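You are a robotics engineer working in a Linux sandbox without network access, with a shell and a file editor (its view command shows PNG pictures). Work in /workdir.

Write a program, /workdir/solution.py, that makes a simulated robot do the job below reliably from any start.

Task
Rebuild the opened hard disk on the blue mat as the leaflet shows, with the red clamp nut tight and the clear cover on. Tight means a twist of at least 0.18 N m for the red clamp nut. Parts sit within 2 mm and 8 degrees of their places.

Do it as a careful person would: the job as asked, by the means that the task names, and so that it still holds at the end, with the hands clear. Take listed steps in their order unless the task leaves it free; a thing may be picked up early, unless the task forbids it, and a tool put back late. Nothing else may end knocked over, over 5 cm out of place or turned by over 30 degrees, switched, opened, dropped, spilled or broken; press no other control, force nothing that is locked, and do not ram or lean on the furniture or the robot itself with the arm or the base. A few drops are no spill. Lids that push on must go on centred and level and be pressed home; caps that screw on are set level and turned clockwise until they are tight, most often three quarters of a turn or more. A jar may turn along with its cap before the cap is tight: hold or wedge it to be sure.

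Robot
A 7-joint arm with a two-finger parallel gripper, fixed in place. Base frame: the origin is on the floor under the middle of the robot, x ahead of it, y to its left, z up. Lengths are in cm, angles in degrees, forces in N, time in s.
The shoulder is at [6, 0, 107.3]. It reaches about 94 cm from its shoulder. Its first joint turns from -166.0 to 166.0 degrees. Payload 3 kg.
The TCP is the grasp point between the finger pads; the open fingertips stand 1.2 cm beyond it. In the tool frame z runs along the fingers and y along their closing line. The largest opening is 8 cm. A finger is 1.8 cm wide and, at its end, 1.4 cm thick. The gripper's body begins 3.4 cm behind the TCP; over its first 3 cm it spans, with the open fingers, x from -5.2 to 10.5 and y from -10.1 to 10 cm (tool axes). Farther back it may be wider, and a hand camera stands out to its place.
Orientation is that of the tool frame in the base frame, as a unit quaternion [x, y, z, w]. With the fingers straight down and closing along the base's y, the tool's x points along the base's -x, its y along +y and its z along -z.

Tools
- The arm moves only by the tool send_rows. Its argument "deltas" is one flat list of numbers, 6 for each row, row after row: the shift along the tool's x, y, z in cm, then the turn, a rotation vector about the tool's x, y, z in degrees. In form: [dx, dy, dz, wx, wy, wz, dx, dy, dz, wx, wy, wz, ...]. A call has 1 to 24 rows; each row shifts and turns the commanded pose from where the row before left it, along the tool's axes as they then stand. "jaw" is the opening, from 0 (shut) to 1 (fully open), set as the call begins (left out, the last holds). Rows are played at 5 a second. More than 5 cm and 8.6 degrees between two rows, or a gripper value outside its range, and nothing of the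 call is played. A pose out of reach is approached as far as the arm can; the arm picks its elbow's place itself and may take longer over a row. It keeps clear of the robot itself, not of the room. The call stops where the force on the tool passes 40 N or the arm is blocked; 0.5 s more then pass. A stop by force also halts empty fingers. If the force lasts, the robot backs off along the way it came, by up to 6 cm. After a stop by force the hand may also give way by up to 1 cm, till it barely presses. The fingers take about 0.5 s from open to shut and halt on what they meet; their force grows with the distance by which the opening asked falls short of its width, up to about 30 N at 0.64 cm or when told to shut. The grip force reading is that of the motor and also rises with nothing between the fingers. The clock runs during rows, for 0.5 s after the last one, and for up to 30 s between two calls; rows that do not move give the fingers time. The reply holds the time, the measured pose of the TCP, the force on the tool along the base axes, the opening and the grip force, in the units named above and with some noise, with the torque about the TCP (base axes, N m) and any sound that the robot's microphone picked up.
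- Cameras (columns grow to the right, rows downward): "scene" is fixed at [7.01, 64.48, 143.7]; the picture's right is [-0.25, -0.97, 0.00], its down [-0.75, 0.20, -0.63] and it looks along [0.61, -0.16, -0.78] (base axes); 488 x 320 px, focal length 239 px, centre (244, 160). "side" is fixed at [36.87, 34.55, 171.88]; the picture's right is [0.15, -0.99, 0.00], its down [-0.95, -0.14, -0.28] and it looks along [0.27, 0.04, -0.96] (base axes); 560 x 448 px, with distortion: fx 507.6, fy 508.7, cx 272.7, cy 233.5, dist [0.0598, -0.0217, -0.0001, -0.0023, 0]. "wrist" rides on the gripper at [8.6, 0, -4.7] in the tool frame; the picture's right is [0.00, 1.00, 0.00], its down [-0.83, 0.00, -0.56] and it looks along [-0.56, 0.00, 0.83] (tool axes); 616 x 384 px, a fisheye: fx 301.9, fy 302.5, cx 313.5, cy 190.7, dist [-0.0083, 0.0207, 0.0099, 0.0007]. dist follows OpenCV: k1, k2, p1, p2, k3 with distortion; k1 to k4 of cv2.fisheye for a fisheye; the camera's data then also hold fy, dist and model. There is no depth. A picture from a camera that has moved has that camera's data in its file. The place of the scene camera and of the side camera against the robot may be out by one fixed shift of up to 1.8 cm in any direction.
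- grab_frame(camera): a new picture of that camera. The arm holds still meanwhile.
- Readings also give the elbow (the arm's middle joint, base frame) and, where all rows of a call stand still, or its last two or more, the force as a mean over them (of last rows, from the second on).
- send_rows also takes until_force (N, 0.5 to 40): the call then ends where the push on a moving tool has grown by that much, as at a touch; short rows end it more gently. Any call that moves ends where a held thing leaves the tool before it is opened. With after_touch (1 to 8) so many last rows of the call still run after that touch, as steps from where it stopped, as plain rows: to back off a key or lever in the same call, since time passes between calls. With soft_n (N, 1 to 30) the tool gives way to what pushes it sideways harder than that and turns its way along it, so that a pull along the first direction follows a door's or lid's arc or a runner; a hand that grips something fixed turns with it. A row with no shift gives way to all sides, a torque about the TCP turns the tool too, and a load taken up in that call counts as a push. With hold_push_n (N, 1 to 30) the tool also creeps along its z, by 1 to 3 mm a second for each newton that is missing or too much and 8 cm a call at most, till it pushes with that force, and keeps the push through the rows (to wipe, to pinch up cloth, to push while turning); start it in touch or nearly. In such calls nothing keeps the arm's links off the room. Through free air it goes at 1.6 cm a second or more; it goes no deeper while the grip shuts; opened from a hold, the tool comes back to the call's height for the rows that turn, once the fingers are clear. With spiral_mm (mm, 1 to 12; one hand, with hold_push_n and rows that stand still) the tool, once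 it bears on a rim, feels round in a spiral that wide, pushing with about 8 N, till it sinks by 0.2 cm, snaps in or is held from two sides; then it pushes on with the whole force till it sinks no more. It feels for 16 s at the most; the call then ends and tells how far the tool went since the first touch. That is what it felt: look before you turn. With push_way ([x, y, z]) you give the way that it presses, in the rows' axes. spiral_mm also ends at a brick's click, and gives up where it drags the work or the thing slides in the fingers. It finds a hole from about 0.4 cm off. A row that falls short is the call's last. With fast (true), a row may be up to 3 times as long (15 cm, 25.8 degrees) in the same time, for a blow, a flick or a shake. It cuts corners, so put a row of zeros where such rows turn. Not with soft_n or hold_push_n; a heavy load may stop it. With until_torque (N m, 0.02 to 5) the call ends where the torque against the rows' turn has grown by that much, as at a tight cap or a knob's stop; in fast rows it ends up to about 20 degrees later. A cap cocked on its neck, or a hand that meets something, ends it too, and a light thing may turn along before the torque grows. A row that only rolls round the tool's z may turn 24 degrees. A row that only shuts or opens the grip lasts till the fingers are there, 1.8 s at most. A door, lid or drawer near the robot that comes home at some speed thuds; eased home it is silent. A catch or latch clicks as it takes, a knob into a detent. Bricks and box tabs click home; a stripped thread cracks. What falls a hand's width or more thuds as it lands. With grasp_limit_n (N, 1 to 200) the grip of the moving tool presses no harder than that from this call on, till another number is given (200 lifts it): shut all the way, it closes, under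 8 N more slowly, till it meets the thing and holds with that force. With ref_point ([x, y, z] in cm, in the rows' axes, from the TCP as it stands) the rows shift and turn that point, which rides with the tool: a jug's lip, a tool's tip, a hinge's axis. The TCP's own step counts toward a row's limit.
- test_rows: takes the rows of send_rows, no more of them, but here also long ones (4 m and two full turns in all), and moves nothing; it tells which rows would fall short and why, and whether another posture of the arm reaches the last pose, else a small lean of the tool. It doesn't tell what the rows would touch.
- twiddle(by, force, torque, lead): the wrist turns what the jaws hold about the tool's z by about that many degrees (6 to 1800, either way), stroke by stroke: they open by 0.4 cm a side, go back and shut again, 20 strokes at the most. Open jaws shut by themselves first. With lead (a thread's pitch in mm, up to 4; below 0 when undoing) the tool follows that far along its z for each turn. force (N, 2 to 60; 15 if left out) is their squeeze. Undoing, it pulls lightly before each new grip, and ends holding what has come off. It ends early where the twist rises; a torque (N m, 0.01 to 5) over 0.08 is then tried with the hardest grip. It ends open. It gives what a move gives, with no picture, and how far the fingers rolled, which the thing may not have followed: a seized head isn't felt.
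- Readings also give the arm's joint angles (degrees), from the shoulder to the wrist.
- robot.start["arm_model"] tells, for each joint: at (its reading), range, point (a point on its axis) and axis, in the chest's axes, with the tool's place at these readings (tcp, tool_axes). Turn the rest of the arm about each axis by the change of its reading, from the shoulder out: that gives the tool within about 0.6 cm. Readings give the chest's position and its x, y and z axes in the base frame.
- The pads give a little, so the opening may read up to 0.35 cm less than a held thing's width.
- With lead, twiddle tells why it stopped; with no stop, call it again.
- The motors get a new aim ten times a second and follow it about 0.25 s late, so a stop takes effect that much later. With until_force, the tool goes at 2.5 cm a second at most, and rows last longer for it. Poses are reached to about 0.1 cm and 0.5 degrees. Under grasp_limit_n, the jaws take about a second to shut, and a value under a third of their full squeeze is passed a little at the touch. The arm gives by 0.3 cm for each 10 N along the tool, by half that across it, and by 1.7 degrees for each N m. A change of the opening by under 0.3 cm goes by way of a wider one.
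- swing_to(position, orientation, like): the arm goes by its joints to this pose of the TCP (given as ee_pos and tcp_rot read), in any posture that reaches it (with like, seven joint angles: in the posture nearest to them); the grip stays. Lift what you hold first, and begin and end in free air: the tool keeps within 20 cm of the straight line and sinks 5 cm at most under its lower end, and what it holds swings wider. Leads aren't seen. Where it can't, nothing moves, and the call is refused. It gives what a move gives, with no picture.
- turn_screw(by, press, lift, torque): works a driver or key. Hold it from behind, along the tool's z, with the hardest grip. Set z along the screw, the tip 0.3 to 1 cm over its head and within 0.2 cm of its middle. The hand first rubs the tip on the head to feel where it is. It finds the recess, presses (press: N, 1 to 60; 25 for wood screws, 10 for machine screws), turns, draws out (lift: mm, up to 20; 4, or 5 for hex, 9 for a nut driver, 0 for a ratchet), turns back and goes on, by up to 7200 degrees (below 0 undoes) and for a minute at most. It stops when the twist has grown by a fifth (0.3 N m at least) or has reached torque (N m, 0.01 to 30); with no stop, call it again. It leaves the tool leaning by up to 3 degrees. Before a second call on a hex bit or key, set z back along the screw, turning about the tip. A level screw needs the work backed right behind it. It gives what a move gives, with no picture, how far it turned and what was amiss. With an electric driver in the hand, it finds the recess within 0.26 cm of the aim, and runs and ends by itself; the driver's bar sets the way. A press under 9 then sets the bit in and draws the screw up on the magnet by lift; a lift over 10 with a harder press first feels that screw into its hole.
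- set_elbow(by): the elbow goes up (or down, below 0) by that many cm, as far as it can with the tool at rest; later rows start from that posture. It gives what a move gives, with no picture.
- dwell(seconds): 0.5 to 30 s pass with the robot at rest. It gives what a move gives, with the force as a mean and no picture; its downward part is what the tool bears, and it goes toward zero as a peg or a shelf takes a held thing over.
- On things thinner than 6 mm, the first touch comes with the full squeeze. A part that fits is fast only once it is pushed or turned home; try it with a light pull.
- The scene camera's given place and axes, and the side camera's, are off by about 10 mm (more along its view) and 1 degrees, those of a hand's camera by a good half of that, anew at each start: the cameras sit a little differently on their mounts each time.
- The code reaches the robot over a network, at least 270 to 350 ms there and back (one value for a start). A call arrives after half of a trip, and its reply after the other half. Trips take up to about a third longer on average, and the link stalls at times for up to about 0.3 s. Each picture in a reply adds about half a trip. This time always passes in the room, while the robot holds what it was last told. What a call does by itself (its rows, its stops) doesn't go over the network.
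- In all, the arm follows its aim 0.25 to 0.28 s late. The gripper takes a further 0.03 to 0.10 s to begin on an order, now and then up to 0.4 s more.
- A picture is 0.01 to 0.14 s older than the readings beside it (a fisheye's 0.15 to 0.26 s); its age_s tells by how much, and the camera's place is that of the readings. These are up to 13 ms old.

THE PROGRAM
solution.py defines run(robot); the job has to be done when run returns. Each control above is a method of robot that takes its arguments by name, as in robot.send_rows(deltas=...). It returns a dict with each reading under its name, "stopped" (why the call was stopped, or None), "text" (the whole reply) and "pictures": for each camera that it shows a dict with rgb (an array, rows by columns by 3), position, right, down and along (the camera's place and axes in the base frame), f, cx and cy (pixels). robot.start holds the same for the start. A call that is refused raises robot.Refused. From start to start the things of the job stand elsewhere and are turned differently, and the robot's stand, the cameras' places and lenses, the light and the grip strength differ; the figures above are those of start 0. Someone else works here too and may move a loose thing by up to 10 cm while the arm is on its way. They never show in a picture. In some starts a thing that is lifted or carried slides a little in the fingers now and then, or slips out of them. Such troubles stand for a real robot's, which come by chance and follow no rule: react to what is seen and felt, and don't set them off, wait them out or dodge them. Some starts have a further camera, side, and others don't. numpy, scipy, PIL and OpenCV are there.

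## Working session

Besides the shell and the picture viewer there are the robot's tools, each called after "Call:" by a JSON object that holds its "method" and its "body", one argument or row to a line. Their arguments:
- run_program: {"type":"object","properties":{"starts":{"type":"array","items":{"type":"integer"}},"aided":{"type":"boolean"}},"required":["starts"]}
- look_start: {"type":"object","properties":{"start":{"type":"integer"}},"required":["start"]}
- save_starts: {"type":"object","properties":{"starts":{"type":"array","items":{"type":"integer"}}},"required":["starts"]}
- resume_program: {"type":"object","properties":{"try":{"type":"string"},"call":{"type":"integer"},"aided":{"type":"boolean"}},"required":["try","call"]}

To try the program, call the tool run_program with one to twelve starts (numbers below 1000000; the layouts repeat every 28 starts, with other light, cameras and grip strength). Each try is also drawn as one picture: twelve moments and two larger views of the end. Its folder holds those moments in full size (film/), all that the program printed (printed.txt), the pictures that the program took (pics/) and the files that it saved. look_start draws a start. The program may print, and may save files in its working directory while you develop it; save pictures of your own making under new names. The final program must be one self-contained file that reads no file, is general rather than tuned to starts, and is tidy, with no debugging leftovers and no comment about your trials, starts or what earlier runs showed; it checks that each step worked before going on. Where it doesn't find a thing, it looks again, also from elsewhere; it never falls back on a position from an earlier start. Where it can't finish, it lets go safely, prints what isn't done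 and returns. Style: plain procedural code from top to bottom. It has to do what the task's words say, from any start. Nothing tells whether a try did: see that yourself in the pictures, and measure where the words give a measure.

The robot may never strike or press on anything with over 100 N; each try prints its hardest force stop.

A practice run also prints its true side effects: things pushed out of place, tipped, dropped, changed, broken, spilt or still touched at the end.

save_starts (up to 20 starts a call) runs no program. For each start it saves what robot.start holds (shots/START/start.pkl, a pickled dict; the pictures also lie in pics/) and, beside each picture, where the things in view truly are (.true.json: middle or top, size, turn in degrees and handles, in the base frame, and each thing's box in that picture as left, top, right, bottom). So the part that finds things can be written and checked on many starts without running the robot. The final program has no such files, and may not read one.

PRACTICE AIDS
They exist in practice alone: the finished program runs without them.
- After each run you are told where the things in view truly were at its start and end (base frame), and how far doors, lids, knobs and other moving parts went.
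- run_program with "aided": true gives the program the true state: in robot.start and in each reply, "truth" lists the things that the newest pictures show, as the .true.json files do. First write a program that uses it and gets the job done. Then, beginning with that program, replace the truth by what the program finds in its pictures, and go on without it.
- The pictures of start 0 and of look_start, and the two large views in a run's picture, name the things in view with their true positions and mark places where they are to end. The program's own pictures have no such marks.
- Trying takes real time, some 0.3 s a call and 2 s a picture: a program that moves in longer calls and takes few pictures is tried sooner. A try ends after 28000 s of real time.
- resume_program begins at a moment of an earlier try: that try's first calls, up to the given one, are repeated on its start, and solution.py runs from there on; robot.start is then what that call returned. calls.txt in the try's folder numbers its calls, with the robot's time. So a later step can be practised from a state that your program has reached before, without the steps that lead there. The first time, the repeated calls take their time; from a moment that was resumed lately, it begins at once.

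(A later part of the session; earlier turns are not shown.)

```bash
cd /workdir; cat src/a_core.py src/b_see.py src/c_models.py
```

```text
from itertools import product

import cv2
import numpy as np
from scipy.ndimage import binary_fill_holes
from scipy.optimize import least_squares
from scipy.spatial.transform import Rotation

SHOULDER = np.array([6.0, 0.0, 107.3])
UPPER_ARM, FOREARM = 32.7, 39.3
MOUNT = np.array([8.58, 0.0, -4.75])
BENCH_HEIGHT = 75.2
UP = np.array([0.0, 0.0, 1.0])
STATE = {}


def unit(v):
    return v / (np.linalg.norm(v, axis=-1, keepdims=True) + 1e-12)


def wrap(angle, period=360.0):
    return (angle + period / 2) % period - period / 2


def heading(angle):
    return np.array([np.cos(np.radians(angle)), np.sin(np.radians(angle)), 0.0])


def bearing(v):
    return np.degrees(np.arctan2(v[1], v[0]))


def turned(vector):
    return Rotation.from_rotvec(vector, degrees=True).as_matrix()


def tilt_of(R):
    return np.degrees(np.arccos(np.clip(R[2, 2], -1, 1)))


def leans(angles, directions):
    return [np.eye(3)] + [turned(angle * heading(a)) for angle in angles for a in np.arange(directions) * 360 / directions]


def attitude(yaw, lean=(0.0, 0.0)):
    return turned([lean[1], -lean[0], 0.0]) @ turned(yaw * UP) @ np.diag([-1.0, 1.0, -1.0])


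def yaw_and_lean(p, R):
    lean = unit(R[:2, 2]) * tilt_of(-R)
    yaw = bearing(-(turned([-lean[1], lean[0], 0.0]) @ R)[:, 0])
    middle = bearing(p - SHOULDER) + 45
    return middle + wrap(yaw - middle), lean


def wrist_offset(p, R):
    out = p - SHOULDER
    return out - 20.7 * R[:, 2] - 8.8 * unit(out - R[:, 2] * (out @ R[:, 2]))


def reachable(p, R, longest=70.4):
    yaw, lean = yaw_and_lean(p, R)
    wrist, outward = wrist_offset(p, R), lean @ unit((p - SHOULDER)[:2])
    span = np.linalg.norm(wrist)
    if not 24 < span < longest or abs(yaw - bearing(p - SHOULDER) - 45) > 150:
        return False
    forearm_dip = np.arccos((FOREARM ** 2 + span ** 2 - UPPER_ARM ** 2) / (2 * FOREARM * span)) - np.arcsin(wrist[2] / span)
    return np.linalg.norm(lean) - 62 < outward < 104 - np.degrees(forearm_dip)


def project(pic, points):
    local = (points - pic["at"]) @ pic["axes"]
    x, y, z = local[..., 0], local[..., 1], local[..., 2]
    r = np.sqrt(x * x + y * y) + 1e-9
    k = pic["dist"]
    if pic["fisheye"]:
        t = np.arctan2(r, z)
        t2 = t * t
        scale = t * (1 + t2 * (k[0] + t2 * (k[1] + t2 * (k[2] + t2 * k[3])))) / r
    else:
        z = np.maximum(z, 1e-3)
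        t2 = np.minimum((r / z) ** 2, 2)
        scale = (1 + t2 * (k[0] + t2 * k[1])) / z
    return local[..., :2] * scale[..., None] * pic["f"] + pic["centre"]


def picture(raw):
    axes = Rotation.from_matrix(np.array([raw["right"], raw["down"], raw["along"]]).T).as_matrix()
    dist = raw.get("dist")
    return dict(rgb=raw["rgb"], at=np.array(raw["position"], float), axes=axes,
                f=np.array([raw["f"], raw.get("fy", raw["f"])]), centre=np.array([raw["cx"], raw["cy"]]),
                dist=np.zeros(4) if dist is None else np.array(dist), fisheye=raw.get("model") == "fisheye")


def sample(image, uv, method=cv2.INTER_LINEAR):
    if not uv.size:
        return np.zeros(uv.shape[:-1] + image.shape[2:], image.dtype)
    values = cv2.remap(image, uv.reshape(len(uv), -1, 2).astype(np.float32), None, method)
    return values.reshape(uv.shape[:-1] + image.shape[2:])


def plane(centre, yaw, width, depth, cell):
    u, v = np.meshgrid(np.arange(-width / 2, width / 2 + 1e-6, cell), np.arange(-depth / 2, depth / 2 + 1e-6, cell))
    return np.asarray(centre) + u[..., None] * heading(yaw) + v[..., None] * heading(yaw + 90)


def is_blue(rgb):
    level = np.log(rgb + 8.0)
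    return (level[..., 2] - level[..., 0] > 0.35) & (level[..., 2] - level[..., 1] > 0.12) & (rgb[..., 2] > 40)


BLUE, DARK, PALE, GREY, AMBER, RED, LINES = range(7)
BRIGHTER, DARKER, WARMER, COLDER, ANY = (0.6, 0.6, 0.6), (-0.6, -0.6, -0.6), (1, 0, -1), (-1, 0, 1), (0, 0, 0)


def above(value, limit, width):
    return np.clip((value - limit) / width + 0.5, 0, 1)


def colour_maps(rgb):
    r, g, b = np.moveaxis(np.log(rgb + 10), -1, 0)
    neutral = above(0.3, np.abs(r - b - 0.05), 0.2) * above(0.25, np.abs(r - g), 0.15)
    light = (r + g) / 2
    return np.dstack([above(b - r, 0.35, 0.2) * above(b - g, 0.15, 0.1),
                      above(0.45, np.abs(r - b), 0.2) * above(4.55, light, 0.3),
                      neutral * above(light, 4.75, 0.4),
                      neutral,
                      above(g - b, 0.22, 0.2) * above(r - b, 0.33, 0.2) * above(0.85, r - g, 0.2) * above(r - g, -0.1, 0.1),
                      above(0.25, g - b, 0.2) * above(r - g, 0.5, 0.3)])


def mounted(view, error):
    at, axes = view["given"]
    return dict(view, at=at + axes @ error[:3], axes=axes @ turned(error[3:]), error=error)


def develop(raw, p, R, gap):
    view = picture(raw)
    view = mounted(dict(view, given=(view["at"], view["axes"]), tool=(p, R)), STATE["camera error"])
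    rgb = raw["rgb"].astype(np.float32)
    blue = is_blue(rgb)
    if blue.sum() > 4000:
        STATE["gain"] = np.float32([70, 102, 145]) / np.median(rgb[blue], 0)
    view["rgb"] = rgb * STATE["gain"]
    view["clear"] = np.zeros(blue.shape, np.float32)
    view["clear"][4:-4, 4:-4] = rgb.max(2)[4:-4, 4:-4] > 0
    for side in (1, -1):
        corners = np.array([(x, side * (gap / 2 + y), z) for x in (-1.0, 1.0) for y, z in
                            ((0, 1.3), (1.6, 1.3), (2.4, -1), (2.4, -4), (0, -4))])
        cv2.fillConvexPoly(view["clear"], cv2.convexHull(project(view, p + corners @ R.T).astype(np.int32)), 0)
    view["colours"] = np.uint8(255 * colour_maps(cv2.GaussianBlur(view["rgb"], (0, 0), 0.6)))
    return view


def circle(radius, x=0.0, y=0.0):
    count = 24 if radius < 2 else 48
    return np.array([(x, y) + radius * heading(a)[:2] for a in np.arange(count) * 360 / count])


def rectangle(length, width, x=0.0, y=0.0):
    return np.array([(1, -1), (1, 1), (-1, 1), (-1, -1)]) * (length / 2, width / 2) + (x, y)


def rounded(length, width, bevel):
    return np.vstack([rectangle(length, width - 1.2 * bevel), rectangle(length - 1.2 * bevel, width)])[[0, 1, 5, 6, 2, 3, 7, 4]]


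def border(corners, spacing, closed=True):
    for a, b in list(zip(corners, np.roll(corners, -1, 0)))[:len(corners) - (not closed)]:
        count = max(1, int(np.linalg.norm(b - a) / spacing))
        along = np.r_[unit(b - a), 0]
        for t in (np.arange(count) + 0.5) / count:
            yield np.r_[a + (0.05 + 0.9 * t) * (b - a), 0], along, np.cross(along, UP)


def face(corners, z, outside, spacing=0.25, facing=1, closed=True):
    return [(p + z * UP, along, facing * UP, 0 * UP, out, outside) for p, along, out in border(corners, spacing, closed)]


def solid(corners, foot, top, outside, spacing=0.25):
    edges = [(p + z * UP, along, cap, out, cap + out, outside)
             for z, cap in ((top, UP), (foot, -UP)) for p, along, out in border(corners, spacing)]
    sides = [out for _, _, out in border(corners, np.inf)]
    for i, corner in enumerate(corners):
        for z in np.arange(foot + 0.2, top - 0.15, spacing):
            edges.append((np.r_[corner, z], UP, sides[i], sides[i - 1], sides[i] + sides[i - 1], outside))
    return edges


def swung(edges, R, shift=(0, 0, 0)):
    return [(R @ edge[0] + shift, *(R @ v for v in edge[1:5]), edge[5]) for edge in edges]


def patch(corners, z, colour, spacing=0.5, facing=1):
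    return [np.r_[p + z * UP, facing * UP, colour] for p, _, _ in border(corners, spacing)]


def walls(corners, levels, colour, spacing=0.4):
    return [np.r_[p + z * UP, out, colour] for p, _, out in border(corners, spacing) for z in levels]


def upper_zones(model, R):
    return model["zones"][model["zones"][:, 3:6] @ R[2] > 0.55]


def in_sight(points, view):
    shown = sample(view["clear"], project(view, points)) > 0.9
    if "spindle" in STATE:
        to_top, ray = STATE["spindle"] - points, view["at"] - points
        along = np.clip((to_top * ray)[:, :2].sum(1) / (ray * ray)[:, :2].sum(1), 0, np.maximum(to_top[:, 2], 0) / np.abs(ray[:, 2]))
        shown &= (along == 0) | (np.linalg.norm((to_top - along[:, None] * ray)[:, :2], axis=1) > 0.93)
    return shown


def visible_edges(edges, p, R, view):
    to_camera = unit((view["at"] - p) @ R - edges[:, 0])
    first, second = (edges[:, 2] * to_camera).sum(1), (edges[:, 3] * to_camera).sum(1)
    edges = edges[np.where(edges[:, 3].any(1), (first > 0) != (second > 0), first > 0.4)]
    return edges[in_sight(p + edges[:, 0] @ R.T, view)]


def edge_hits(edges, p, R, view, reach):
    points = p + edges[:, 0] @ R.T
    uv = project(view, points)
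    across = unit(project(view, points + 0.01 * edges[:, 1] @ R.T) - uv)[:, ::-1] * (1, -1)
    across *= np.sign(((project(view, points + 0.01 * edges[:, 4] @ R.T) - uv) * across).sum(1))[:, None]
    steps = np.arange(-round(2 * reach) - 2, round(2 * reach) + 3) / 2
    profile = sample(view["rgb"], uv[:, None] + steps[:, None] * across[:, None], cv2.INTER_CUBIC)
    change = profile[:, 2:] - profile[:, :-2]
    strength = np.where(edges[:, 5].any(1)[:, None], (change * edges[:, 5, None]).sum(2), np.linalg.norm(change, axis=2))
    left, middle, right = strength[:, :-2], strength[:, 1:-1], strength[:, 2:]
    steps = steps[2:-2]
    peaks = np.sqrt(np.maximum(middle, 0)) * (middle >= left) * (middle >= right) * np.exp(-0.7 * (steps / reach) ** 2)
    best = np.arange(len(uv)), peaks.argmax(1)
    offset = steps[best[1]] + 0.25 * (left - right)[best] / np.minimum((left - 2 * middle + right)[best], -1e-6)
    weight = np.where(peaks[best] > 0, np.clip((middle[best] - 2) / 10, 0, 1), 0)
    return uv + np.clip(offset, -reach, reach)[:, None] * across, across, weight, np.abs(offset)


def fit(model, p, R, views, slack, reaches, axes=np.eye(3)):
    slack = np.array(slack, float)
    x = np.zeros(len(slack))

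    def placed(x):
        change = x * slack
        seen = [mounted(view, view["error"] + change[6:]) for view in views] if len(x) > 6 else views
        return p + axes @ change[:3], turned(axes @ change[3:6]) @ R, seen

    def misfit(x, hits, scale):
        p1, R1, seen = placed(x)
        error = np.concatenate([w * ((project(view, p1 + points @ R1.T) - uv) * across).sum(1)
                                for view, (points, uv, across, w, _) in zip(seen, hits)])
        return np.r_[np.sign(error) * scale * np.sqrt(np.log1p((error / scale) ** 2)), x]

    for reach in reaches:
        p1, R1, seen = placed(x)
        shown = [visible_edges(model["edges"], p1, R1, view) for view in seen]
        hits = [(edges[:, 0], *edge_hits(edges, p1, R1, view, reach)) for edges, view in zip(shown, seen)]
        x = least_squares(misfit, x, args=(hits, reach / 3), method="lm", xtol=1e-4, ftol=1e-4).x
    support = np.concatenate([w * (offset < 0.8) for _, _, _, w, offset in hits])
    p1, R1, seen = placed(x)
    return dict(model=model, p=p1, R=R1, change=x * slack, support=support.sum() / (len(support) + 3),
                surplus=(support - 0.4).sum(), colour=colour_match(model, p1, R1, seen))


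def colour_match(model, p, R, views):
    zones = upper_zones(model, R)
    points = p + zones[:, :3] @ R.T
    total, count = 0.0, 1e-6
    for view in views:
        shown = in_sight(points, view) & (zones[:, 3:6] @ ((view["at"] - p) @ R) > 0)
        total += sample(view["colours"], project(view, points))[shown, zones[shown, 6].astype(int)].sum()
        count += shown.sum()
    return total / count / 255


def evidence(views, centre, yaw, width, depth, heights, cell):
    grid = plane(centre, yaw, width, depth, cell)
    channels = np.zeros((LINES + 8, len(heights)) + grid.shape[:2], np.int16)
    directions = np.float32([255 * heading(a)[:2] for a in range(0, 360, 45)]).T
    for level, z in enumerate(heights):
        grid[..., 2] = z
        layer = np.zeros(grid.shape[:2] + (LINES + 2,), np.float32)
        total = np.full(grid.shape[:2], 1e-9, np.float32)
        for view in views:
            uv = project(view, grid)
            ray = view["at"] - grid
            weight = np.float32(sample(view["clear"], uv) * (ray[..., 2] / (ray * ray).sum(2)) ** 2)
            if weight.any():
                light = cv2.GaussianBlur(np.log(sample(view["rgb"], uv) + 20), (0, 0), 0.8)
                gx, gy = cv2.Sobel(light, -1, 1, 0, scale=0.125), cv2.Sobel(light, -1, 0, 1, scale=0.125)
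                xx, xy, yy = (gx * gx).sum(2), (gx * gy).sum(2), (gy * gy).sum(2)
                layer[..., :LINES] += sample(view["colours"], uv) * weight[..., None]
                layer[..., LINES:] += np.dstack([yy - xx, -2 * xy]) * (weight / (xx + yy + 0.004))[..., None]
                total += weight
        channels[:, level] = np.moveaxis(np.dstack([layer[..., :LINES], layer[..., LINES:] @ directions]), -1, 0) / total
    return dict(channels=channels, grid=grid, yaw=yaw, heights=heights, cell=cell)


def lowest(model, R):
    return (model["hull"] @ R[2]).min()


def footing(model, R):
    return np.r_[R[:2, 2] * model["height"] / 2, lowest(model, R)]


def cues(model, R):
    edges, zones = model["edges"], upper_zones(model, R)
    edges = edges[((edges[:, 2:4] @ R[2]).max(1) > 0.55) & (np.abs(edges[:, 1] @ R[2]) < 0.7)]
    lines = LINES + np.round(bearing(R @ edges[:, 1].T) / 22.5) % 8
    if min(len(edges), len(zones)) < 4:
        return
    families = 2 * (edges[:, 0, 2] > 2.5) + (np.abs(edges[:, 1, 0]) > 0.7)
    for points, kinds, groups in ((edges[:, 0], lines, families), (zones[:, :3], zones[:, 6], zones[:, 6])):
        for group in set(groups):
            members, share = np.flatnonzero(groups == group), 1 / len(set(groups))
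            members = members[np.linspace(0, len(members) - 1, min(len(members), int(60 * share))).astype(int)]
            yield points[members] @ R.T - footing(model, R), kinds[members], share


def mean_of_windows(channels, corners, size):
    total = np.zeros(size, np.int16)
    for kind, *corner in corners.astype(int).tolist():
        window = channels[kind][tuple(slice(max(i, 0), max(i + n, 0)) for i, n in zip(corner, size))]
        total[tuple(slice(max(-i, 0), max(-i, 0) + n) for i, n in zip(corner, window.shape))] += window
    return np.maximum(total, 0) / np.float32(255 * len(corners))


def search(model, space, turns, levels, count, trim=0.0):
    heights, cell = space["heights"], space["cell"]
    pitch, trim = (heights[1] - heights[0], cell, cell), int(trim / cell)
    first, last = np.searchsorted(heights, levels)
    grid = space["grid"][trim:-trim or None, trim:-trim or None, :2]
    size = (last - first,) + grid.shape[:2]
    best, which = np.full(size, -1, np.float32), np.zeros(size, np.int16)
    for index, R in enumerate(turns):
        groups = list(cues(model, turned(-space["yaw"] * UP) @ R))
        score = np.full(size, bool(groups), np.float32)
        for points, kinds, share in groups:
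            corners = np.c_[kinds, np.round(points[:, ::-1] / pitch) + (first, trim, trim)]
            score *= mean_of_windows(space["channels"], corners, size) ** share
        which[score > best] = index
        np.maximum(best, score, out=best)
    found = []
    for _ in range(count):
        z, y, x = np.unravel_index(best.argmax(), size)
        R = turns[which[z, y, x]]
        found.append(dict(model=model, p=np.r_[grid[y, x], heights[first + z]] - footing(model, R), R=R, score=float(best[z, y, x])))
        best[:, np.linalg.norm(grid - grid[y, x], axis=2) < model["radius"]] = -1
    return found


def shape(name, edges, zones, lumps, **facts):
    hull = np.array([np.r_[corner + (x, y), z + side * height] for x, y, z, a, b, height, radius, _ in lumps for side in (1, -1)
                     for corner in (circle(radius)[::2] if radius else rectangle(2 * a, 2 * b))])
    return dict(name=name, edges=np.array(edges, float), zones=np.array(zones, float), lumps=np.array(lumps), hull=hull,
                radius=np.linalg.norm(hull[:, :2], axis=1).max(), height=hull[:, 2].max(), **facts)


def lump(length, width, foot, top, x=0.0, y=0.0, yaw=0.0):
    return np.array([x, y, (foot + top) / 2, length / 2, width / 2, (top - foot) / 2, 0, yaw])


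def post(radius, foot, top, x=0.0, y=0.0):
    return np.array([x, y, (foot + top) / 2, radius, radius, (top - foot) / 2, radius, 0])


def across(axis, width, height, depths=(0.6, 0.4, 0.2, 0.0), aside=0.0, along=0.0):
    return height * UP + aside * heading(axis - 90) + along * heading(axis), heading(axis), width, depths


def endwise(height, depths=(0.4, 0.1), aside=0.0):
    return np.array([0, aside, height / 2]), UP, height, depths


def long_sides(foot, top):
    rims = face(rectangle(4.6, top - foot), 1.0, ANY, 0.4)
    return [edge for R in (ON_SIDE, ON_SIDE.T) for edge in swung(rims, R, (0, 0, (foot + top) / 2))]


def flanks(corners, foot, top):
    return [(p + z * UP, along, (0, 0.6 * np.sign(out[1]), 0), 0 * UP, cap, ANY)
            for z, cap in ((top, UP), (foot, -UP)) for p, along, out in border(corners, 0.25) if abs(out[1]) > 0.4]


HUB, PIVOT, YOKES, RAMP_POCKET, FILTER_POCKET = (-2.81, 0.2), (2.605, -1.4), (4.47, -0.41), (-1.595, -3.64), (4.21, 3.31)
UPRIGHT, OVERTURNED = np.eye(3), turned([180, 0, 0])
ON_SIDE, ON_END = turned([90, 0, 0]), turned([0, 90, 0])
ROLLS = [turned([0, pitch, 0]) @ turned([roll, 0, 0]) for pitch in (0, 18, -18) for roll in np.arange(0, 360, 22.5)]
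HALF_TURNS = [UPRIGHT, OVERTURNED, turned([0, 180, 0]), turned([0, 0, 180])]
SIGNS = [(1, 1), (1, -1), (-1, 1), (-1, -1)]

DRIVE = shape(
    "drive",
    [edge for edge in solid(rectangle(18.57, 13.35), 0.0, 0.77, COLDER, 0.6) if edge[2][2] > 0]
    + solid(rectangle(14.7, 10.2), 0.8, 1.68, BRIGHTER, 0.6)
    + face(rectangle(1.58, 0.89, 0.8, 3.81), 1.23, COLDER)
    + face(circle(1.55, *HUB), 1.53, DARKER),
    patch(rectangle(17.4, 11.9), 0.77, GREY, 2.5) + patch(rectangle(11, 6), 1.1, DARK, 2)
    + patch(rectangle(1, 0.4, 0.8, 3.81), 1.23, AMBER, 0.3) + patch(rectangle(0.8, 0.8, *HUB), 3.43, PALE, 0.3),
    [lump(18.6, 13.4, 0, 0.8), lump(14.7, 10.2, 0, 1.1), post(0.97, 0, 3.45, *HUB), post(1.55, 0, 1.5, *HUB),
     post(0.25, 0, 3.0, *PIVOT), post(0.19, 0, 2.85, 3.575, 1.27), post(0.19, 0, 2.85, 5.365, -2.09),
     lump(1.8, 1.4, 0, 1.4, *RAMP_POCKET, 28), lump(3.1, 1.9, 0, 1.4, *FILTER_POCKET), lump(1.6, 0.9, 0, 1.2, 0.8, 3.81)]
    + [lump(14.7, 0.2, 0, 1.7, 0, 5 * side) for side in (1, -1)] + [lump(0.2, 10.2, 0, 1.7, 7.25 * side) for side in (1, -1)]
    + [post(0.33, 0, 2.4, 6.73 * u, 4.46 * v) for u, v in SIGNS] + [lump(1, 2, 0, 1.6, 7.9 * u, 3 * v) for u, v in SIGNS])

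SLOT = np.array([(-1.45, 0.38), (-1.15, 0.18), (-0.35, 0.18), (-0.35, -0.18), (-1.15, -0.18), (-1.45, -0.38)])
RAMP = shape(
    "orange ramp",
    [edge for edge in solid(rectangle(1.4, 1.0), 0, 1.5, COLDER, 0.15) if edge[0][0] < 0.69 or edge[0][2] < 1.5]
    + face(np.array([(0.19, -0.35), (0.19, 0.35)]), 1.5, DARKER, 0.06, closed=False)
    + swung(face(SLOT, 0.7, DARKER, 0.15, closed=False), ON_END),
    patch(rectangle(0.5, 0.6, -0.3), 1.5, AMBER, 0.2) + patch(rectangle(1.0, 0.6), 0, AMBER, 0.3, -1)
    + walls(rectangle(1.4, 1.0), (0.3, 0.7, 1.1), AMBER, 0.3),
    [lump(1.4, 1.0, 0, 1.5)], count=1, period=360, rests=[UPRIGHT, ON_SIDE], doubt=0.5,
    twins=HALF_TURNS[1:] + [ON_END @ turn for turn in HALF_TURNS], tumbles=(70, 64),
    grips=[across(90, 1.0, 1.15)], spare=[across(90, 1.0, 0.75, (0.3,)), across(0, 1.4, 0.75, (0.3,)), endwise(1.5)]
    + [across(90, 1.0, height, (0.05,), x) for height in (0.4, 1.1) for x in (0.35, -0.35)]
    + [across(0, 1.4, height, (0.05,), x) for height in (0.4, 0.9) for x in (0.15, -0.15)])

PLATTER = shape(
    "platter",
    face(circle(3.25), 0.13, ANY) + face(circle(1.0), 0.13, ANY),
    patch(circle(2.3), 0.13, GREY),
    [post(3.25, 0, 0.13)], count=3, doubt=0.44, period=0, rests=leans([12, 25, 40, 60, 90], 16), tumbles=(60, 45),
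    grips=[across(0, 6.5, 0.065, (0.55, 0.35, 0.2, 0.0))], spare=[across(90, 6.5, 0.065, (0.2, 0.0))])

SPACER = shape(
    "spacer ring",
    solid(circle(1.45), 0, 0.4, COLDER) + face(circle(1.0)[::-1], 0.4, COLDER),
    patch(circle(1.22), 0.4, AMBER) + walls(circle(1.45), [0.2], AMBER),
    [post(1.45, 0, 0.4)], count=2, doubt=0.28, period=0, rests=leans([12, 25, 40, 60, 90], 16), tumbles=(60, 45),
    grips=[across(0, 2.9, 0.2, (0.3, 0.15))], spare=[across(angle, 2.9, 0.2, (0.2, 0.03)) for angle in (0, 90)])

NUT = shape(
    "red clamp nut",
    solid(circle(1.5), 0, 0.75, COLDER) + face(circle(0.99)[::-1], 0.75, COLDER),
    patch(circle(1.22), 0.75, RED) + walls(circle(1.5), [0.4], RED),
    [post(1.5, 0, 0.75)], count=1, period=0, rests=leans([12, 25, 40, 60, 90], 16), tumbles=(60, 45),
    grips=[across(0, 3.0, 0.4, (0.4, 0.28))], spare=[across(angle, 3.0, 0.4, (0.2, 0.03)) for angle in (0, 90)])

SILVER_YOKE = shape(
    "silver yoke",
    face(rectangle(4.6, 2.0), 0.25, ANY) + face(rectangle(4.6, 2.0), 0, ANY, facing=-1) + long_sides(0, 0.25)
    + [edge for x in (1.9, -1.9) for edge in face(circle(0.39, x), 1.0, ANY)[::2] + face(circle(0.22, x)[::-1], 1.0, DARKER)[::3]
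       + face(circle(0.22, x)[::-1], 0, DARKER, facing=-1)[::3]],
    patch(rectangle(4.2, 1.7), 0.25, PALE) + patch(rectangle(2, 0.6), 0.4, GREY, 0.22) + patch(rectangle(3.0, 1.4), 0, GREY, facing=-1)
    + walls(rectangle(4.6, 2.0), [0.12], PALE),
    [lump(4.6, 2.0, 0, 0.45), post(0.39, 0, 1.0, 1.9), post(0.39, 0, 1.0, -1.9)],
    count=1, period=180, rests=ROLLS, twins=[OVERTURNED], doubt=0.44, tumbles=(110, 104),
    grips=[across(0, 4.6, 0.15, (0.25, 0.1, 0.0))], spare=[across(90, 2.0, 0.12, (0.3, 0.1, 0.0), x) for x in (0, 1.0, 1.9)]
    + [across(0, 4.6, 0.12, (0.1, 0.0), 0.6), endwise(0.45, aside=0.3)])

BLUE_YOKE = shape(
    "blue yoke",
    face(rectangle(4.6, 2.0), 0.55, ANY) + face(rectangle(4.6, 2.0), 0.3, ANY, facing=-1) + long_sides(0.3, 0.55)
    + [edge for x in (1.9, -1.9) for z, facing in ((0.55, 1), (0.3, -1)) for edge in face(circle(0.25, x)[::-1], z, DARKER, facing=facing)[::3]],
    patch(rectangle(4.2, 1.6), 0.55, BLUE) + patch(rectangle(2, 0.6), 0.55, BLUE)
    + patch(rectangle(4.2, 1.8), 0.3, BLUE, facing=-1) + patch(rectangle(1.6, 0.5), 0, GREY, facing=-1)
    + walls(rectangle(4.6, 2.0), [0.42], BLUE),
    [lump(4.6, 2.0, 0.3, 0.55), lump(2.4, 1.0, 0, 0.3)], count=1, period=180, rests=ROLLS, twins=[OVERTURNED], tumbles=(110, 104),
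    grips=[across(0, 4.6, 0.4, (0.35, 0.2))], spare=[across(90, 2.0, 0.42, (0.3, 0.1, -0.07), x) for x in (0, 1.0, 1.9)]
    + [across(0, 4.6, 0.42, (0.1, -0.07), 0.6), endwise(0.55, aside=0.3)])

ARM = np.array([(-0.7, 0.55), (-3.1, 0.22), (-4.4, 0.06), (-4.4, -0.06), (-3.1, -0.22), (-0.7, -0.55)])
COIL = np.array([(0.9, -0.5), (2.84, -1.14), (2.84, 1.14), (0.9, 0.5)])
HEAD = shape(
    "head stack",
    [edge for hub, arm, coil, facing in ((1.4, 1.25, 0.45, 1), (0, 0.1, 0.3, -1)) for edge in
     face(np.roll(circle(0.77), 9, 0)[:19], hub, ANY, facing=facing, closed=False)
     + face(circle(0.28)[::-1], hub, DARKER, facing=facing)[::2]
     + face(ARM, arm, ANY, facing=facing, closed=False) + face(COIL, coil, ANY, facing=facing, closed=False)]
    + flanks(circle(0.77), 0, 1.4) + flanks(ARM, 0.1, 1.25) + flanks(COIL, 0.3, 0.45)
    + [((x, y * side, z), UP, (0, 0.6 * side, 0), 0 * UP, (-1, 0, 0), ANY)
       for x, y in ((-4.45, 0), (0, 0.77)) for z in np.arange(0.2, 1.2, 0.15) for side in (1, -1)],
    [zone for z, low, facing in ((1.35, 0.45, 1), (0.05, 0.3, -1)) for zone in
     patch(circle(0.52)[::3], z, PALE, facing=facing) + patch(rectangle(2, 0.2, -1.8), z, PALE, facing=facing)
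     + patch(rectangle(0.1, 0.1), z, DARK, facing=facing) + patch(rectangle(0.8, 0.4, 1.9), low, DARK, 0.3, facing)]
    + walls(circle(0.77), (0.4, 1.0), GREY) + walls(ARM[1:5], (0.7,), GREY, 1.0) + walls(COIL, (0.38,), DARK),
    [post(0.77, 0, 1.4), lump(2.0, 0.9, 0.1, 1.25, -1.5), lump(2.0, 0.4, 0.1, 1.25, -3.5), lump(1.0, 1.5, 0.3, 0.45, 1.35),
     lump(1.0, 2.28, 0.3, 0.45, 2.34)],
    count=1, period=360, rests=[slope @ side for slope in leans([20], 6) for side in (UPRIGHT, OVERTURNED)] + [turned([0, -10, 0]) @ side for side in (ON_SIDE, ON_SIDE.T)],
    twins=[OVERTURNED],
    tumbles=(112, 106), grips=[across(90, 1.55, 1.0, (0.45, 0.25))],
    spare=[across(angle, 1.55, height, (0.3, 0.05)) for angle in (90, 72, 108) for height in (0.9, 0.4)]
    + [across(0, 7.35, 0.38, (0.3, 0.05), along=-0.83), endwise(1.4)])

FILTER = shape(
    "white filter",
    solid(rounded(2.6, 1.4, 0.25), 0, 1.58, (-1, -0.5, 0), 0.2) + face(rounded(1.98, 0.89, 0.2), 1.58, BRIGHTER, 0.2),
    patch(rectangle(2.3, 1.12), 1.58, PALE, 0.3) + patch(rectangle(1.4, 0.3), 1.58, GREY)
    + patch(rectangle(2, 0.8), 0, PALE, 0.3, -1) + walls(rectangle(2.6, 1.4), (0.4, 0.8, 1.2), PALE),
    [lump(2.6, 1.4, 0, 1.6)], count=1, period=180, rests=[UPRIGHT, ON_SIDE, ON_END], twins=[OVERTURNED, ON_SIDE, ON_SIDE.T],
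    tumbles=(70, 64), grips=[across(0, 2.6, 1.2), across(90, 1.4, 1.2)], spare=[across(0, 2.6, 0.8, (0.3,)), endwise(1.6), endwise(1.6, (0.05,), 0.3)]
    + [across(90, 1.4, height, (0.3, 0.05), x) for x in (0, 0.8) for height in (0.4, 1.2)]
    + [across(0, 2.6, height, (0.05,), 0.3) for height in (0.4, 1.2)])

COVER = shape(
    "clear cover",
    solid(rectangle(14.7, 10.2), 0, 2.15, COLDER, 0.9) + solid(circle(1.09), 2.8, 4.12, BRIGHTER),
    patch(circle(0.8)[::2], 4.12, DARK) + patch(rectangle(0.3, 0.3), 4.12, DARK) + patch(circle(0.6)[::2], 4.12, GREY),
    [lump(14.7, 10.2, 0, 2.25), post(1.1, 2.2, 4.25)], count=1, period=180, rests=leans([7, 14], 4), doubt=0.22,
    tumbles=(), grips=[across(angle, 2.2, 3.6, (0.7, 0.45)) for angle in range(0, 180, 15)], spare=[])

PARTS = [RAMP, PLATTER, SPACER, NUT, SILVER_YOKE, HEAD, BLUE_YOKE, FILTER, COVER]
```

```bash
cd /workdir; cat src/d_move.py src/e_find.py
```

```text
def block(xs, ys, zs):
    return np.stack(np.meshgrid(xs, ys, zs), -1).reshape(-1, 3)


BODY = np.vstack([block(np.linspace(-2.2, 2.2, 5), np.linspace(-10.2, 10.2, 21), [-3.4]),
                  block([-3.2, 3.2], [-10.2, 0, 10.2], [-7, -10]),
                  block(np.linspace(7, 10.6, 4), np.linspace(-2, 2, 5), [-3.4]),
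                  block([-5.3, -4], np.linspace(-3, 3, 5), [-4.2]),
                  block([-6, 6], [-6, 6], [-14, -24])])


def fingers(narrow, wide):
    points = [block(np.linspace(-0.9, 0.9, 7), np.linspace(narrow / 2, wide / 2 + thickness, 7), [z])
              for z, thickness in ((1.2, 1.4), (0.4, 1.6), (-0.4, 1.9), (-1.4, 2.2), (-2.4, 2.5))]
    return np.vstack(points + [half * (1, -1, 1) for half in points])


def on_mat(points):
    return (points - STATE["mat"]["p"]) @ STATE["mat"]["R"]


def leaflet_gap(points):
    local = on_mat(points)
    return (STATE["mat"]["size"][1] / 2 + 3.0 + 0.25 * local[..., 2] - local[..., 1]).min(-1)


def note(reply):
    STATE["reply"] = reply
    STATE["p"] = np.array(reply["ee_pos"], float) + STATE["bias"]
    STATE["R"] = Rotation.from_quat(reply["tcp_rot"]).as_matrix()
    return reply


def as_numbers(p, R):
    return np.r_[p, np.hstack(yaw_and_lean(p, R))]


def between(a, b, step):
    count = int(max(np.linalg.norm(b[:3] - a[:3]) / step, np.linalg.norm(b[3:] - a[3:]) / 7.8)) + 1
    return list(np.linspace(a, b, count + 1)[1:])


def follow(robot, path, step=4.5, still=0, **options):
    p, R = STATE["aim"]
    last, rows = as_numbers(p, R), []
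    for waypoint in path:
        for q in between(last, waypoint, step):
            R1 = attitude(q[3], q[4:])
            rows.append(np.r_[R.T @ (q[:3] - p), Rotation.from_matrix(R.T @ R1).as_rotvec(degrees=True)])
            p, R = q[:3], R1
        last = waypoint
    rows += [np.zeros(6)] * still
    for i in range(0, len(rows), 24):
        reply = note(robot.send_rows(deltas=np.concatenate(rows[i:i + 24]).tolist(), **options))
        if reply["stopped"]:
            break
    arrived = not reply["stopped"] and np.linalg.norm(STATE["p"] - p) < 0.6 and np.linalg.norm(STATE["R"] - R) < 0.08
    STATE["aim"] = (p, R) if arrived and "soft_n" not in options else (STATE["p"], STATE["R"])
    return arrived


def move(robot, p, R=None, **options):
    return follow(robot, [as_numbers(p, STATE["aim"][1] if R is None else R)], **options)


def glide(robot, p, R, load, **options):
    body = np.vstack([BODY, fingers(0, 8), load])
    start, goal = as_numbers(*STATE["aim"]), as_numbers(p, R)
    path = []
    for q in [start] + between(start, goal, 2.5 if len(load) else 3.5):
        q, R1 = q.copy(), attitude(q[3], q[4:])
        q[2] = max(q[2], STATE["mat"]["p"][2] + 5.0 - (body @ R1[2]).min())
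        if path:
            q[:3] += min(leaflet_gap(q[:3] + body @ R1.T) - 0.3, 0) * STATE["mat"]["R"][:, 1]
            while np.linalg.norm(q[:2]) > 60 and np.linalg.norm(wrist_offset(q[:3], R1)) > 71:
                q[:2] -= 0.3 * unit(q[:2] - SHOULDER[:2])
        path.append(q)
    path = [q for q in path + [goal] if np.abs(q - start).max() > 1e-3]
    return follow(robot, [q for q, before in zip(path, [start] + path) if np.abs(q - before).max() > 1e-3], still=2, **options)


def change_posture(robot, yaw, load):
    mat = STATE["mat"]
    spot = mat["p"] + mat["R"] @ (0, 4 - mat["size"][1] / 2, 24)
    if not move(robot, np.r_[STATE["p"][:2], max(STATE["p"][2], spot[2] - 8)]) and STATE["reply"]["stopped"]:
        return
    glide(robot, spot, attitude(as_numbers(*STATE["aim"])[3]), load)
    turn = bearing(spot - SHOULDER)
    roll = np.clip(turn - yaw, -180, 90)
    try:
        note(robot.swing_to(position=spot.tolist(), orientation=Rotation.from_matrix(attitude(turn - roll)).as_quat().tolist(),
                            like=[turn, 15, 0, 115, 0, 50, roll]))
    except robot.Refused:
        note(robot.dwell(seconds=0.5))
    STATE["aim"] = STATE["p"], STATE["R"]
    log("swung", STATE["reply"]["joint angles"])


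def travel(robot, p, R, load=np.zeros((0, 3)), **options):
    for attempt in range(3):
        if attempt == 2 or (attempt == 0 and abs(STATE["reply"]["joint angles"][4]) > 110 and tilt_of(-R) < 45):
            change_posture(robot, as_numbers(p, R)[3], load)
        if glide(robot, p, R, load, **options):
            return True
        log("short", STATE["p"] - p, STATE["reply"]["joint angles"])
        if STATE["reply"]["stopped"]:
            break
    return False


def snap(robot):
    raw = robot.grab_frame(camera="wrist")["pictures"]["wrist"]
    return develop(raw, STATE["p"], STATE["R"], STATE["reply"]["finger_gap"])


def snap_hand(robot):
    view = snap(robot)
    (at, axes), (offset, turn) = view["given"], STATE["mount"]
    STATE["R"] = axes @ turn.T
    STATE["p"] = at - STATE["R"] @ offset
    return view


def look(robot, target, count, distance=13.5, pitch=0.0, earlier=(), apart=32):
    local = MOUNT + distance * np.array([-0.438, 0, 0.899])
    outward = unit((target - SHOULDER)[:2])
    body = np.vstack([BODY, fingers(8, 8)])
    options = []
    for yaw in range(0, 360, 15):
        for lean in range(0, 41, 5):
            R = attitude(yaw, lean * outward + pitch * heading(yaw)[:2])
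            p = target - R @ local
            p[2] = max(p[2], STATE["mat"]["p"][2] + 5.0 - (body @ R[2]).min())
            if reachable(p, R) and leaflet_gap(p + body @ R.T) > 0.5:
                options.append((p, R, unit(p + R @ MOUNT - target), lean))
                break
    views = []
    while options and len(views) < count:
        rays = [unit(view["at"] - target) for view in views + list(earlier)]
        now = as_numbers(*STATE["aim"])
        costs = [lean / 3 + abs(np.degrees(np.arccos(ray[2])) - 2.3 * max(pitch, 0)) / 3 + abs(as_numbers(p, R)[3] - now[3]) / 12
                 - min([apart] + [np.degrees(np.linalg.norm(ray - other)) for other in rays]) for p, R, ray, lean in options]
        p, R, _, _ = options.pop(int(np.argmin(costs)))
        travel(robot, p, R, jaw=1)
        views.append(snap(robot))
    return views


def find_mat(views, z):
    grid = plane([45, 10, z], 0, 170, 210, 0.5)
    votes = np.any([is_blue(sample(view["rgb"], project(view, grid))) for view in views], 0).astype(np.uint8)
    votes = binary_fill_holes(cv2.morphologyEx(votes, cv2.MORPH_CLOSE, np.ones((5, 5))))
    votes = cv2.morphologyEx(votes.astype(np.uint8), cv2.MORPH_OPEN, np.ones((9, 9)))
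    count, labels, stats, _ = cv2.connectedComponentsWithStats(votes)
    if count < 2 or stats[1:, 4].max() < 1500:
        return None
    (x, y), size, yaw = cv2.minAreaRect(grid[labels == 1 + stats[1:, 4].argmax()][:, :2].astype(np.float32))
    centre = np.array([x, y, z])
    yaw += 90 * (size[0] < size[1])
    yaw += 180 * (heading(yaw + 90) @ (centre - SHOULDER) < 0)
    return dict(p=centre, R=turned(yaw * UP), yaw=yaw, size=(max(size), min(size)))


def find_boards(views):
    mat = STATE["mat"]
    grid = plane(mat["p"] + 0.3 * UP, mat["yaw"], 80, 56, 0.2)
    covered = ~np.any([is_blue(sample(view["rgb"], project(view, grid))) for view in views], 0)
    covered &= (np.abs(on_mat(grid)[..., :2]) < np.array(mat["size"]) / 2 + 1).all(-1)
    boards = covered.astype(np.uint8)
    for operation, size in ((cv2.MORPH_OPEN, 5), (cv2.MORPH_CLOSE, 13), (cv2.MORPH_OPEN, 19)):
        boards = cv2.morphologyEx(boards, operation, cv2.getStructuringElement(cv2.MORPH_ELLIPSE, (size, size)))
    return 0.2 * cv2.distanceTransform(1 - cv2.dilate(boards, np.ones((3, 3))), cv2.DIST_L2, 5)


def board_distance(points):
    cells = np.clip(np.round((on_mat(points)[:, :2] + (40, 28)) / 0.2).astype(int), 0, (400, 280))
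    return STATE["boards"][cells[:, 1], cells[:, 0]]


def survey(robot, shift=0.0):
    mat, views = STATE["mat"], []
    for u, v in ((-21, -17), (-21, 1), (0, 1), (21, 1), (21, -17), (0, -17)):
        camera = mat["p"] + mat["R"] @ (u + shift, v + shift, 24)
        outward = unit((camera - SHOULDER)[:2])
        poses = [(camera - back * np.r_[outward, 0.3] - R @ MOUNT, R) for back in range(0, 30, 2)
                 for R in (attitude(mat["yaw"] + 90, lean * outward - 12 * heading(mat["yaw"] + 90)[:2]) for lean in (0, 7, 14))]
        travel(robot, *next((pose for pose in poses if reachable(*pose)), poses[-1]), jaw=1)
        views.append(snap(robot))
    return views


def find_drive(views):
    mat = STATE["mat"]
    space = evidence(views, mat["p"], mat["yaw"], 56, 40, mat["p"][2] + np.arange(-3, 6.1, 0.6), 0.3)
    return search(DRIVE, space, [turned(a * UP) for a in range(0, 360, 3)], mat["p"][2] + np.array([-3.1, 3.1]), 1)[0]


def solve_camera(drive, views, distant):
    corners = np.c_[rectangle(12, 8), np.ones(4)]
    yaw, pairs = bearing(drive["R"][:, 0]), []
    for view in views:
        space = evidence([view], drive["p"], yaw, 25, 20, drive["p"][2] + np.arange(-2.8, 6.1, 0.35), 0.16)
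        seen = search(DRIVE, space, [drive["R"]], drive["p"][2] + np.array([-2.9, 2.9]), 1)[0]
        seen = fit(DRIVE, seen["p"], seen["R"], [view], [1, 1, 1, 1, 1, 2], (9, 6, 4, 2.5, 1.5))
        if seen["support"] > 0.4:
            pairs.append((view, project(view, seen["p"] + corners @ seen["R"].T)))
    if len(pairs) < 5:
        return None

    def misfit(x):
        points = x[:3] + corners @ turned(x[3] * UP).T
        return np.concatenate([(project(mounted(view, x[4:]), points) - uv).ravel() for view, uv in pairs] + [x[4:]])

    x = least_squares(misfit, np.r_[drive["p"], yaw, np.zeros(6)], loss="soft_l1").x
    drive = fit(DRIVE, x[:3], turned(x[3] * UP), [mounted(view, x[4:]) for view in views + distant],
                [1, 1, 1, 0.001, 0.001, 2, 1, 1, 1, 1, 1, 1], (6, 4, 2.5, 1.5, 1.5))
    return dict(drive, error=x[4:] + drive["change"][6:]) if drive["support"] > 0.55 else None


def calibrate(robot, views):
    drive = find_drive(views)
    close = look(robot, drive["p"] + UP, 4, 13)
    close += look(robot, drive["p"] + UP, 4, 17, -20, close)
    drive = solve_camera(drive, close, views)
    if drive is None:
        return None, views
    rows = np.vstack([np.c_[np.eye(3), view["tool"][1]] for view in views + close])
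    gaps = np.concatenate([view["given"][0] - view["tool"][0] - view["tool"][1] @ MOUNT for view in views + close])
    STATE["bias"], offset = np.split(np.linalg.lstsq(rows, gaps, rcond=None)[0], 2)
    STATE["mount"] = MOUNT + offset, Rotation.from_matrix([view["tool"][1].T @ view["given"][1] for view in close]).mean().as_matrix()
    STATE["camera error"] = drive["error"]
    STATE["aim"] = STATE["aim"][0] + STATE["bias"], STATE["aim"][1]
    note(STATE["reply"])
    return drive, [mounted(view, drive["error"]) for view in views + close]


def middle_of(thing):
    return thing["p"] + thing["R"][:, 2] * thing["model"]["height"] / 2


def quality(thing):
    return thing["support"] * thing["colour"]


def merit(thing):
    return thing["surplus"] * thing["colour"]


def levelled(R):
    axis = R[:, np.abs(R[2]).argmax()] * np.sign(R[2, np.abs(R[2]).argmax()])
    return turned(unit(np.cross(axis, UP)) * np.degrees(np.arccos(min(axis[2], 1)))) @ R


def posed(thing, R):
    return dict(thing, p=middle_of(thing) - R[:, 2] * thing["model"]["height"] / 2, R=R)


def refine(guess, views):
    model = guess["model"]
    spin = 4 if model["period"] else 0.001
    free = fit(model, guess["p"], guess["R"], views, [0.3, 0.3, 0.3, 6, 6, spin], (6, 4, 2.5, 1.5, 1.5))
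    flat = posed(free, levelled(free["R"]))
    flat = fit(model, flat["p"], flat["R"], views, [0.3, 0.3, 0.3, 0.001, 0.001, spin], (4, 2.5, 1.5))
    slight = tilt_of(flat["R"] @ free["R"].T) < min(4, 10 / model["radius"])
    if not slight and flat["support"] < free["support"] - 0.06:
        return free
    return dict(flat, p=flat["p"] + np.clip(-on_mat(outline_of(flat))[:, 2].min(), 0, 0.2) * UP)


def measure(guess, views, thorough=False, span=1.2):
    model, ground = guess["model"], STATE["mat"]["p"][2]
    foot = max(guess["p"][2] + lowest(model, guess["R"]) - ground, 0)
    size = 2 * (np.hypot(model["radius"], model["height"]) + span)
    top = foot + 1.2 + np.ptp(model["hull"] @ guess["R"][2]) + min(model["radius"] / 2, 1.6)
    space = evidence(views, middle_of(guess), 0, size, size, ground + np.arange(-0.4, top, 0.2), 0.12)
    levels = ground + np.array([max(foot - 1, -0.3), foot + 1])

    def best_of(turns):
        return refine(search(model, space, turns, levels, 1, size / 2 - span)[0], views)

    spins = np.arange(-3, 4) * min(6, 18 / model["radius"]) if model["period"] else [0]
    slopes = leans(np.array([10, 20]) * min(1, 3.5 / model["radius"]), 8)
    turns = [slope @ turned(a * UP) @ guess["R"] for a in spins for slope in slopes]
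    things = [best_of(turns)] + [best_of([R @ twin for R in turns]) for twin in model.get("twins", [])]
    if thorough and max(map(quality, things)) < 0.6:
        things.append(best_of([turned(a * UP) @ levelled(guess["R"]) for a in spins]))
        best = max(things, key=merit)
        things += [refine(posed(dict(best, p=best["p"] + lift * UP), slope @ levelled(best["R"])), views)
                   for slope in leans([13 * min(1, 3.5 / model["radius"])], 6) for lift in (0, 0.5, -0.5)]
    return max(things, key=merit)


def outline_of(thing):
    return thing["p"] + thing["model"]["hull"] @ thing["R"].T


def over_drive(points, extent):
    return (np.abs((points - STATE["drive"]["p"]) @ STATE["drive"]["R"][:, :2]) < extent).all(1)


def is_in_drive(thing):
    return over_drive(outline_of(thing), (7.5, 5.3)).any()


def is_sure(thing, margin=1.0):
    middle, foot = middle_of(thing), on_mat(outline_of(thing))[:, 2].min()
    afloat = foot > 0.4 and (np.abs(on_mat(middle)[:2]) > np.array(STATE["mat"]["size"]) / 2).any()
    sunken = gaps(outline_of(thing) + 0.15 * UP, [STATE["drive"]]).min() < -0.4
    return quality(thing) > margin * thing["model"].get("doubt", 0.36) and not afloat and not sunken


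def is_new(thing, known):
    return all(np.linalg.norm((middle_of(thing) - middle_of(other))[:2]) > 0.5 * thing["model"]["radius"]
               or middle_of(thing)[2] - middle_of(other)[2] > 0.3 for other in known if other["model"] is thing["model"])


def orientations(model):
    yaws = [turned(yaw * UP) for yaw in np.arange(0, model["period"] or 1, min(12, 35 / model["radius"]))]
    fallen = [yaw @ rest for yaw in yaws for rest in model["rests"]]
    return filter(None, [yaws, [R for R in fallen if abs(R[2, 2]) > 0.6], [R for R in fallen if abs(R[2, 2]) <= 0.6]])


def admit(model, things, known, margin):
    for thing in sorted(things, key=merit, reverse=True):
        if sum(other["model"] is model for other in known) < model["count"] and is_sure(thing, margin) and is_new(thing, known):
            known.append(thing)
    return sum(other["model"] is model for other in known) >= model["count"]


def spot_parts(views, near=None):
    mat = STATE["mat"]
    regions = [(mat["p"], mat["yaw"], 72, 46)] + [(near, mat["yaw"], 26, 26)] * (near is not None)
    spaces = [evidence(views, *region, mat["p"][2] + np.arange(-0.3, 4.7, 0.3), 0.2) for region in regions]
    known = STATE["fitted"] + [thing for thing in (refine(old, views) for old in STATE["loose"]) if is_sure(thing)]
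    for model in PARTS:
        things = []
        for turns in orientations(model):
            if admit(model, things, known, 1.4):
                break
            for space in spaces:
                guesses = search(model, space, turns, mat["p"][2] + np.array([-0.1, 3.7]), model["count"] + 4)
                least = max(0.1, 0.6 * guesses[model["count"] - 1]["score"])
                things += [measure(guess, views) for guess in guesses if guess["score"] > least]
        admit(model, things, known, 1.0)
    STATE["loose"] = known[len(STATE["fitted"]):]
```

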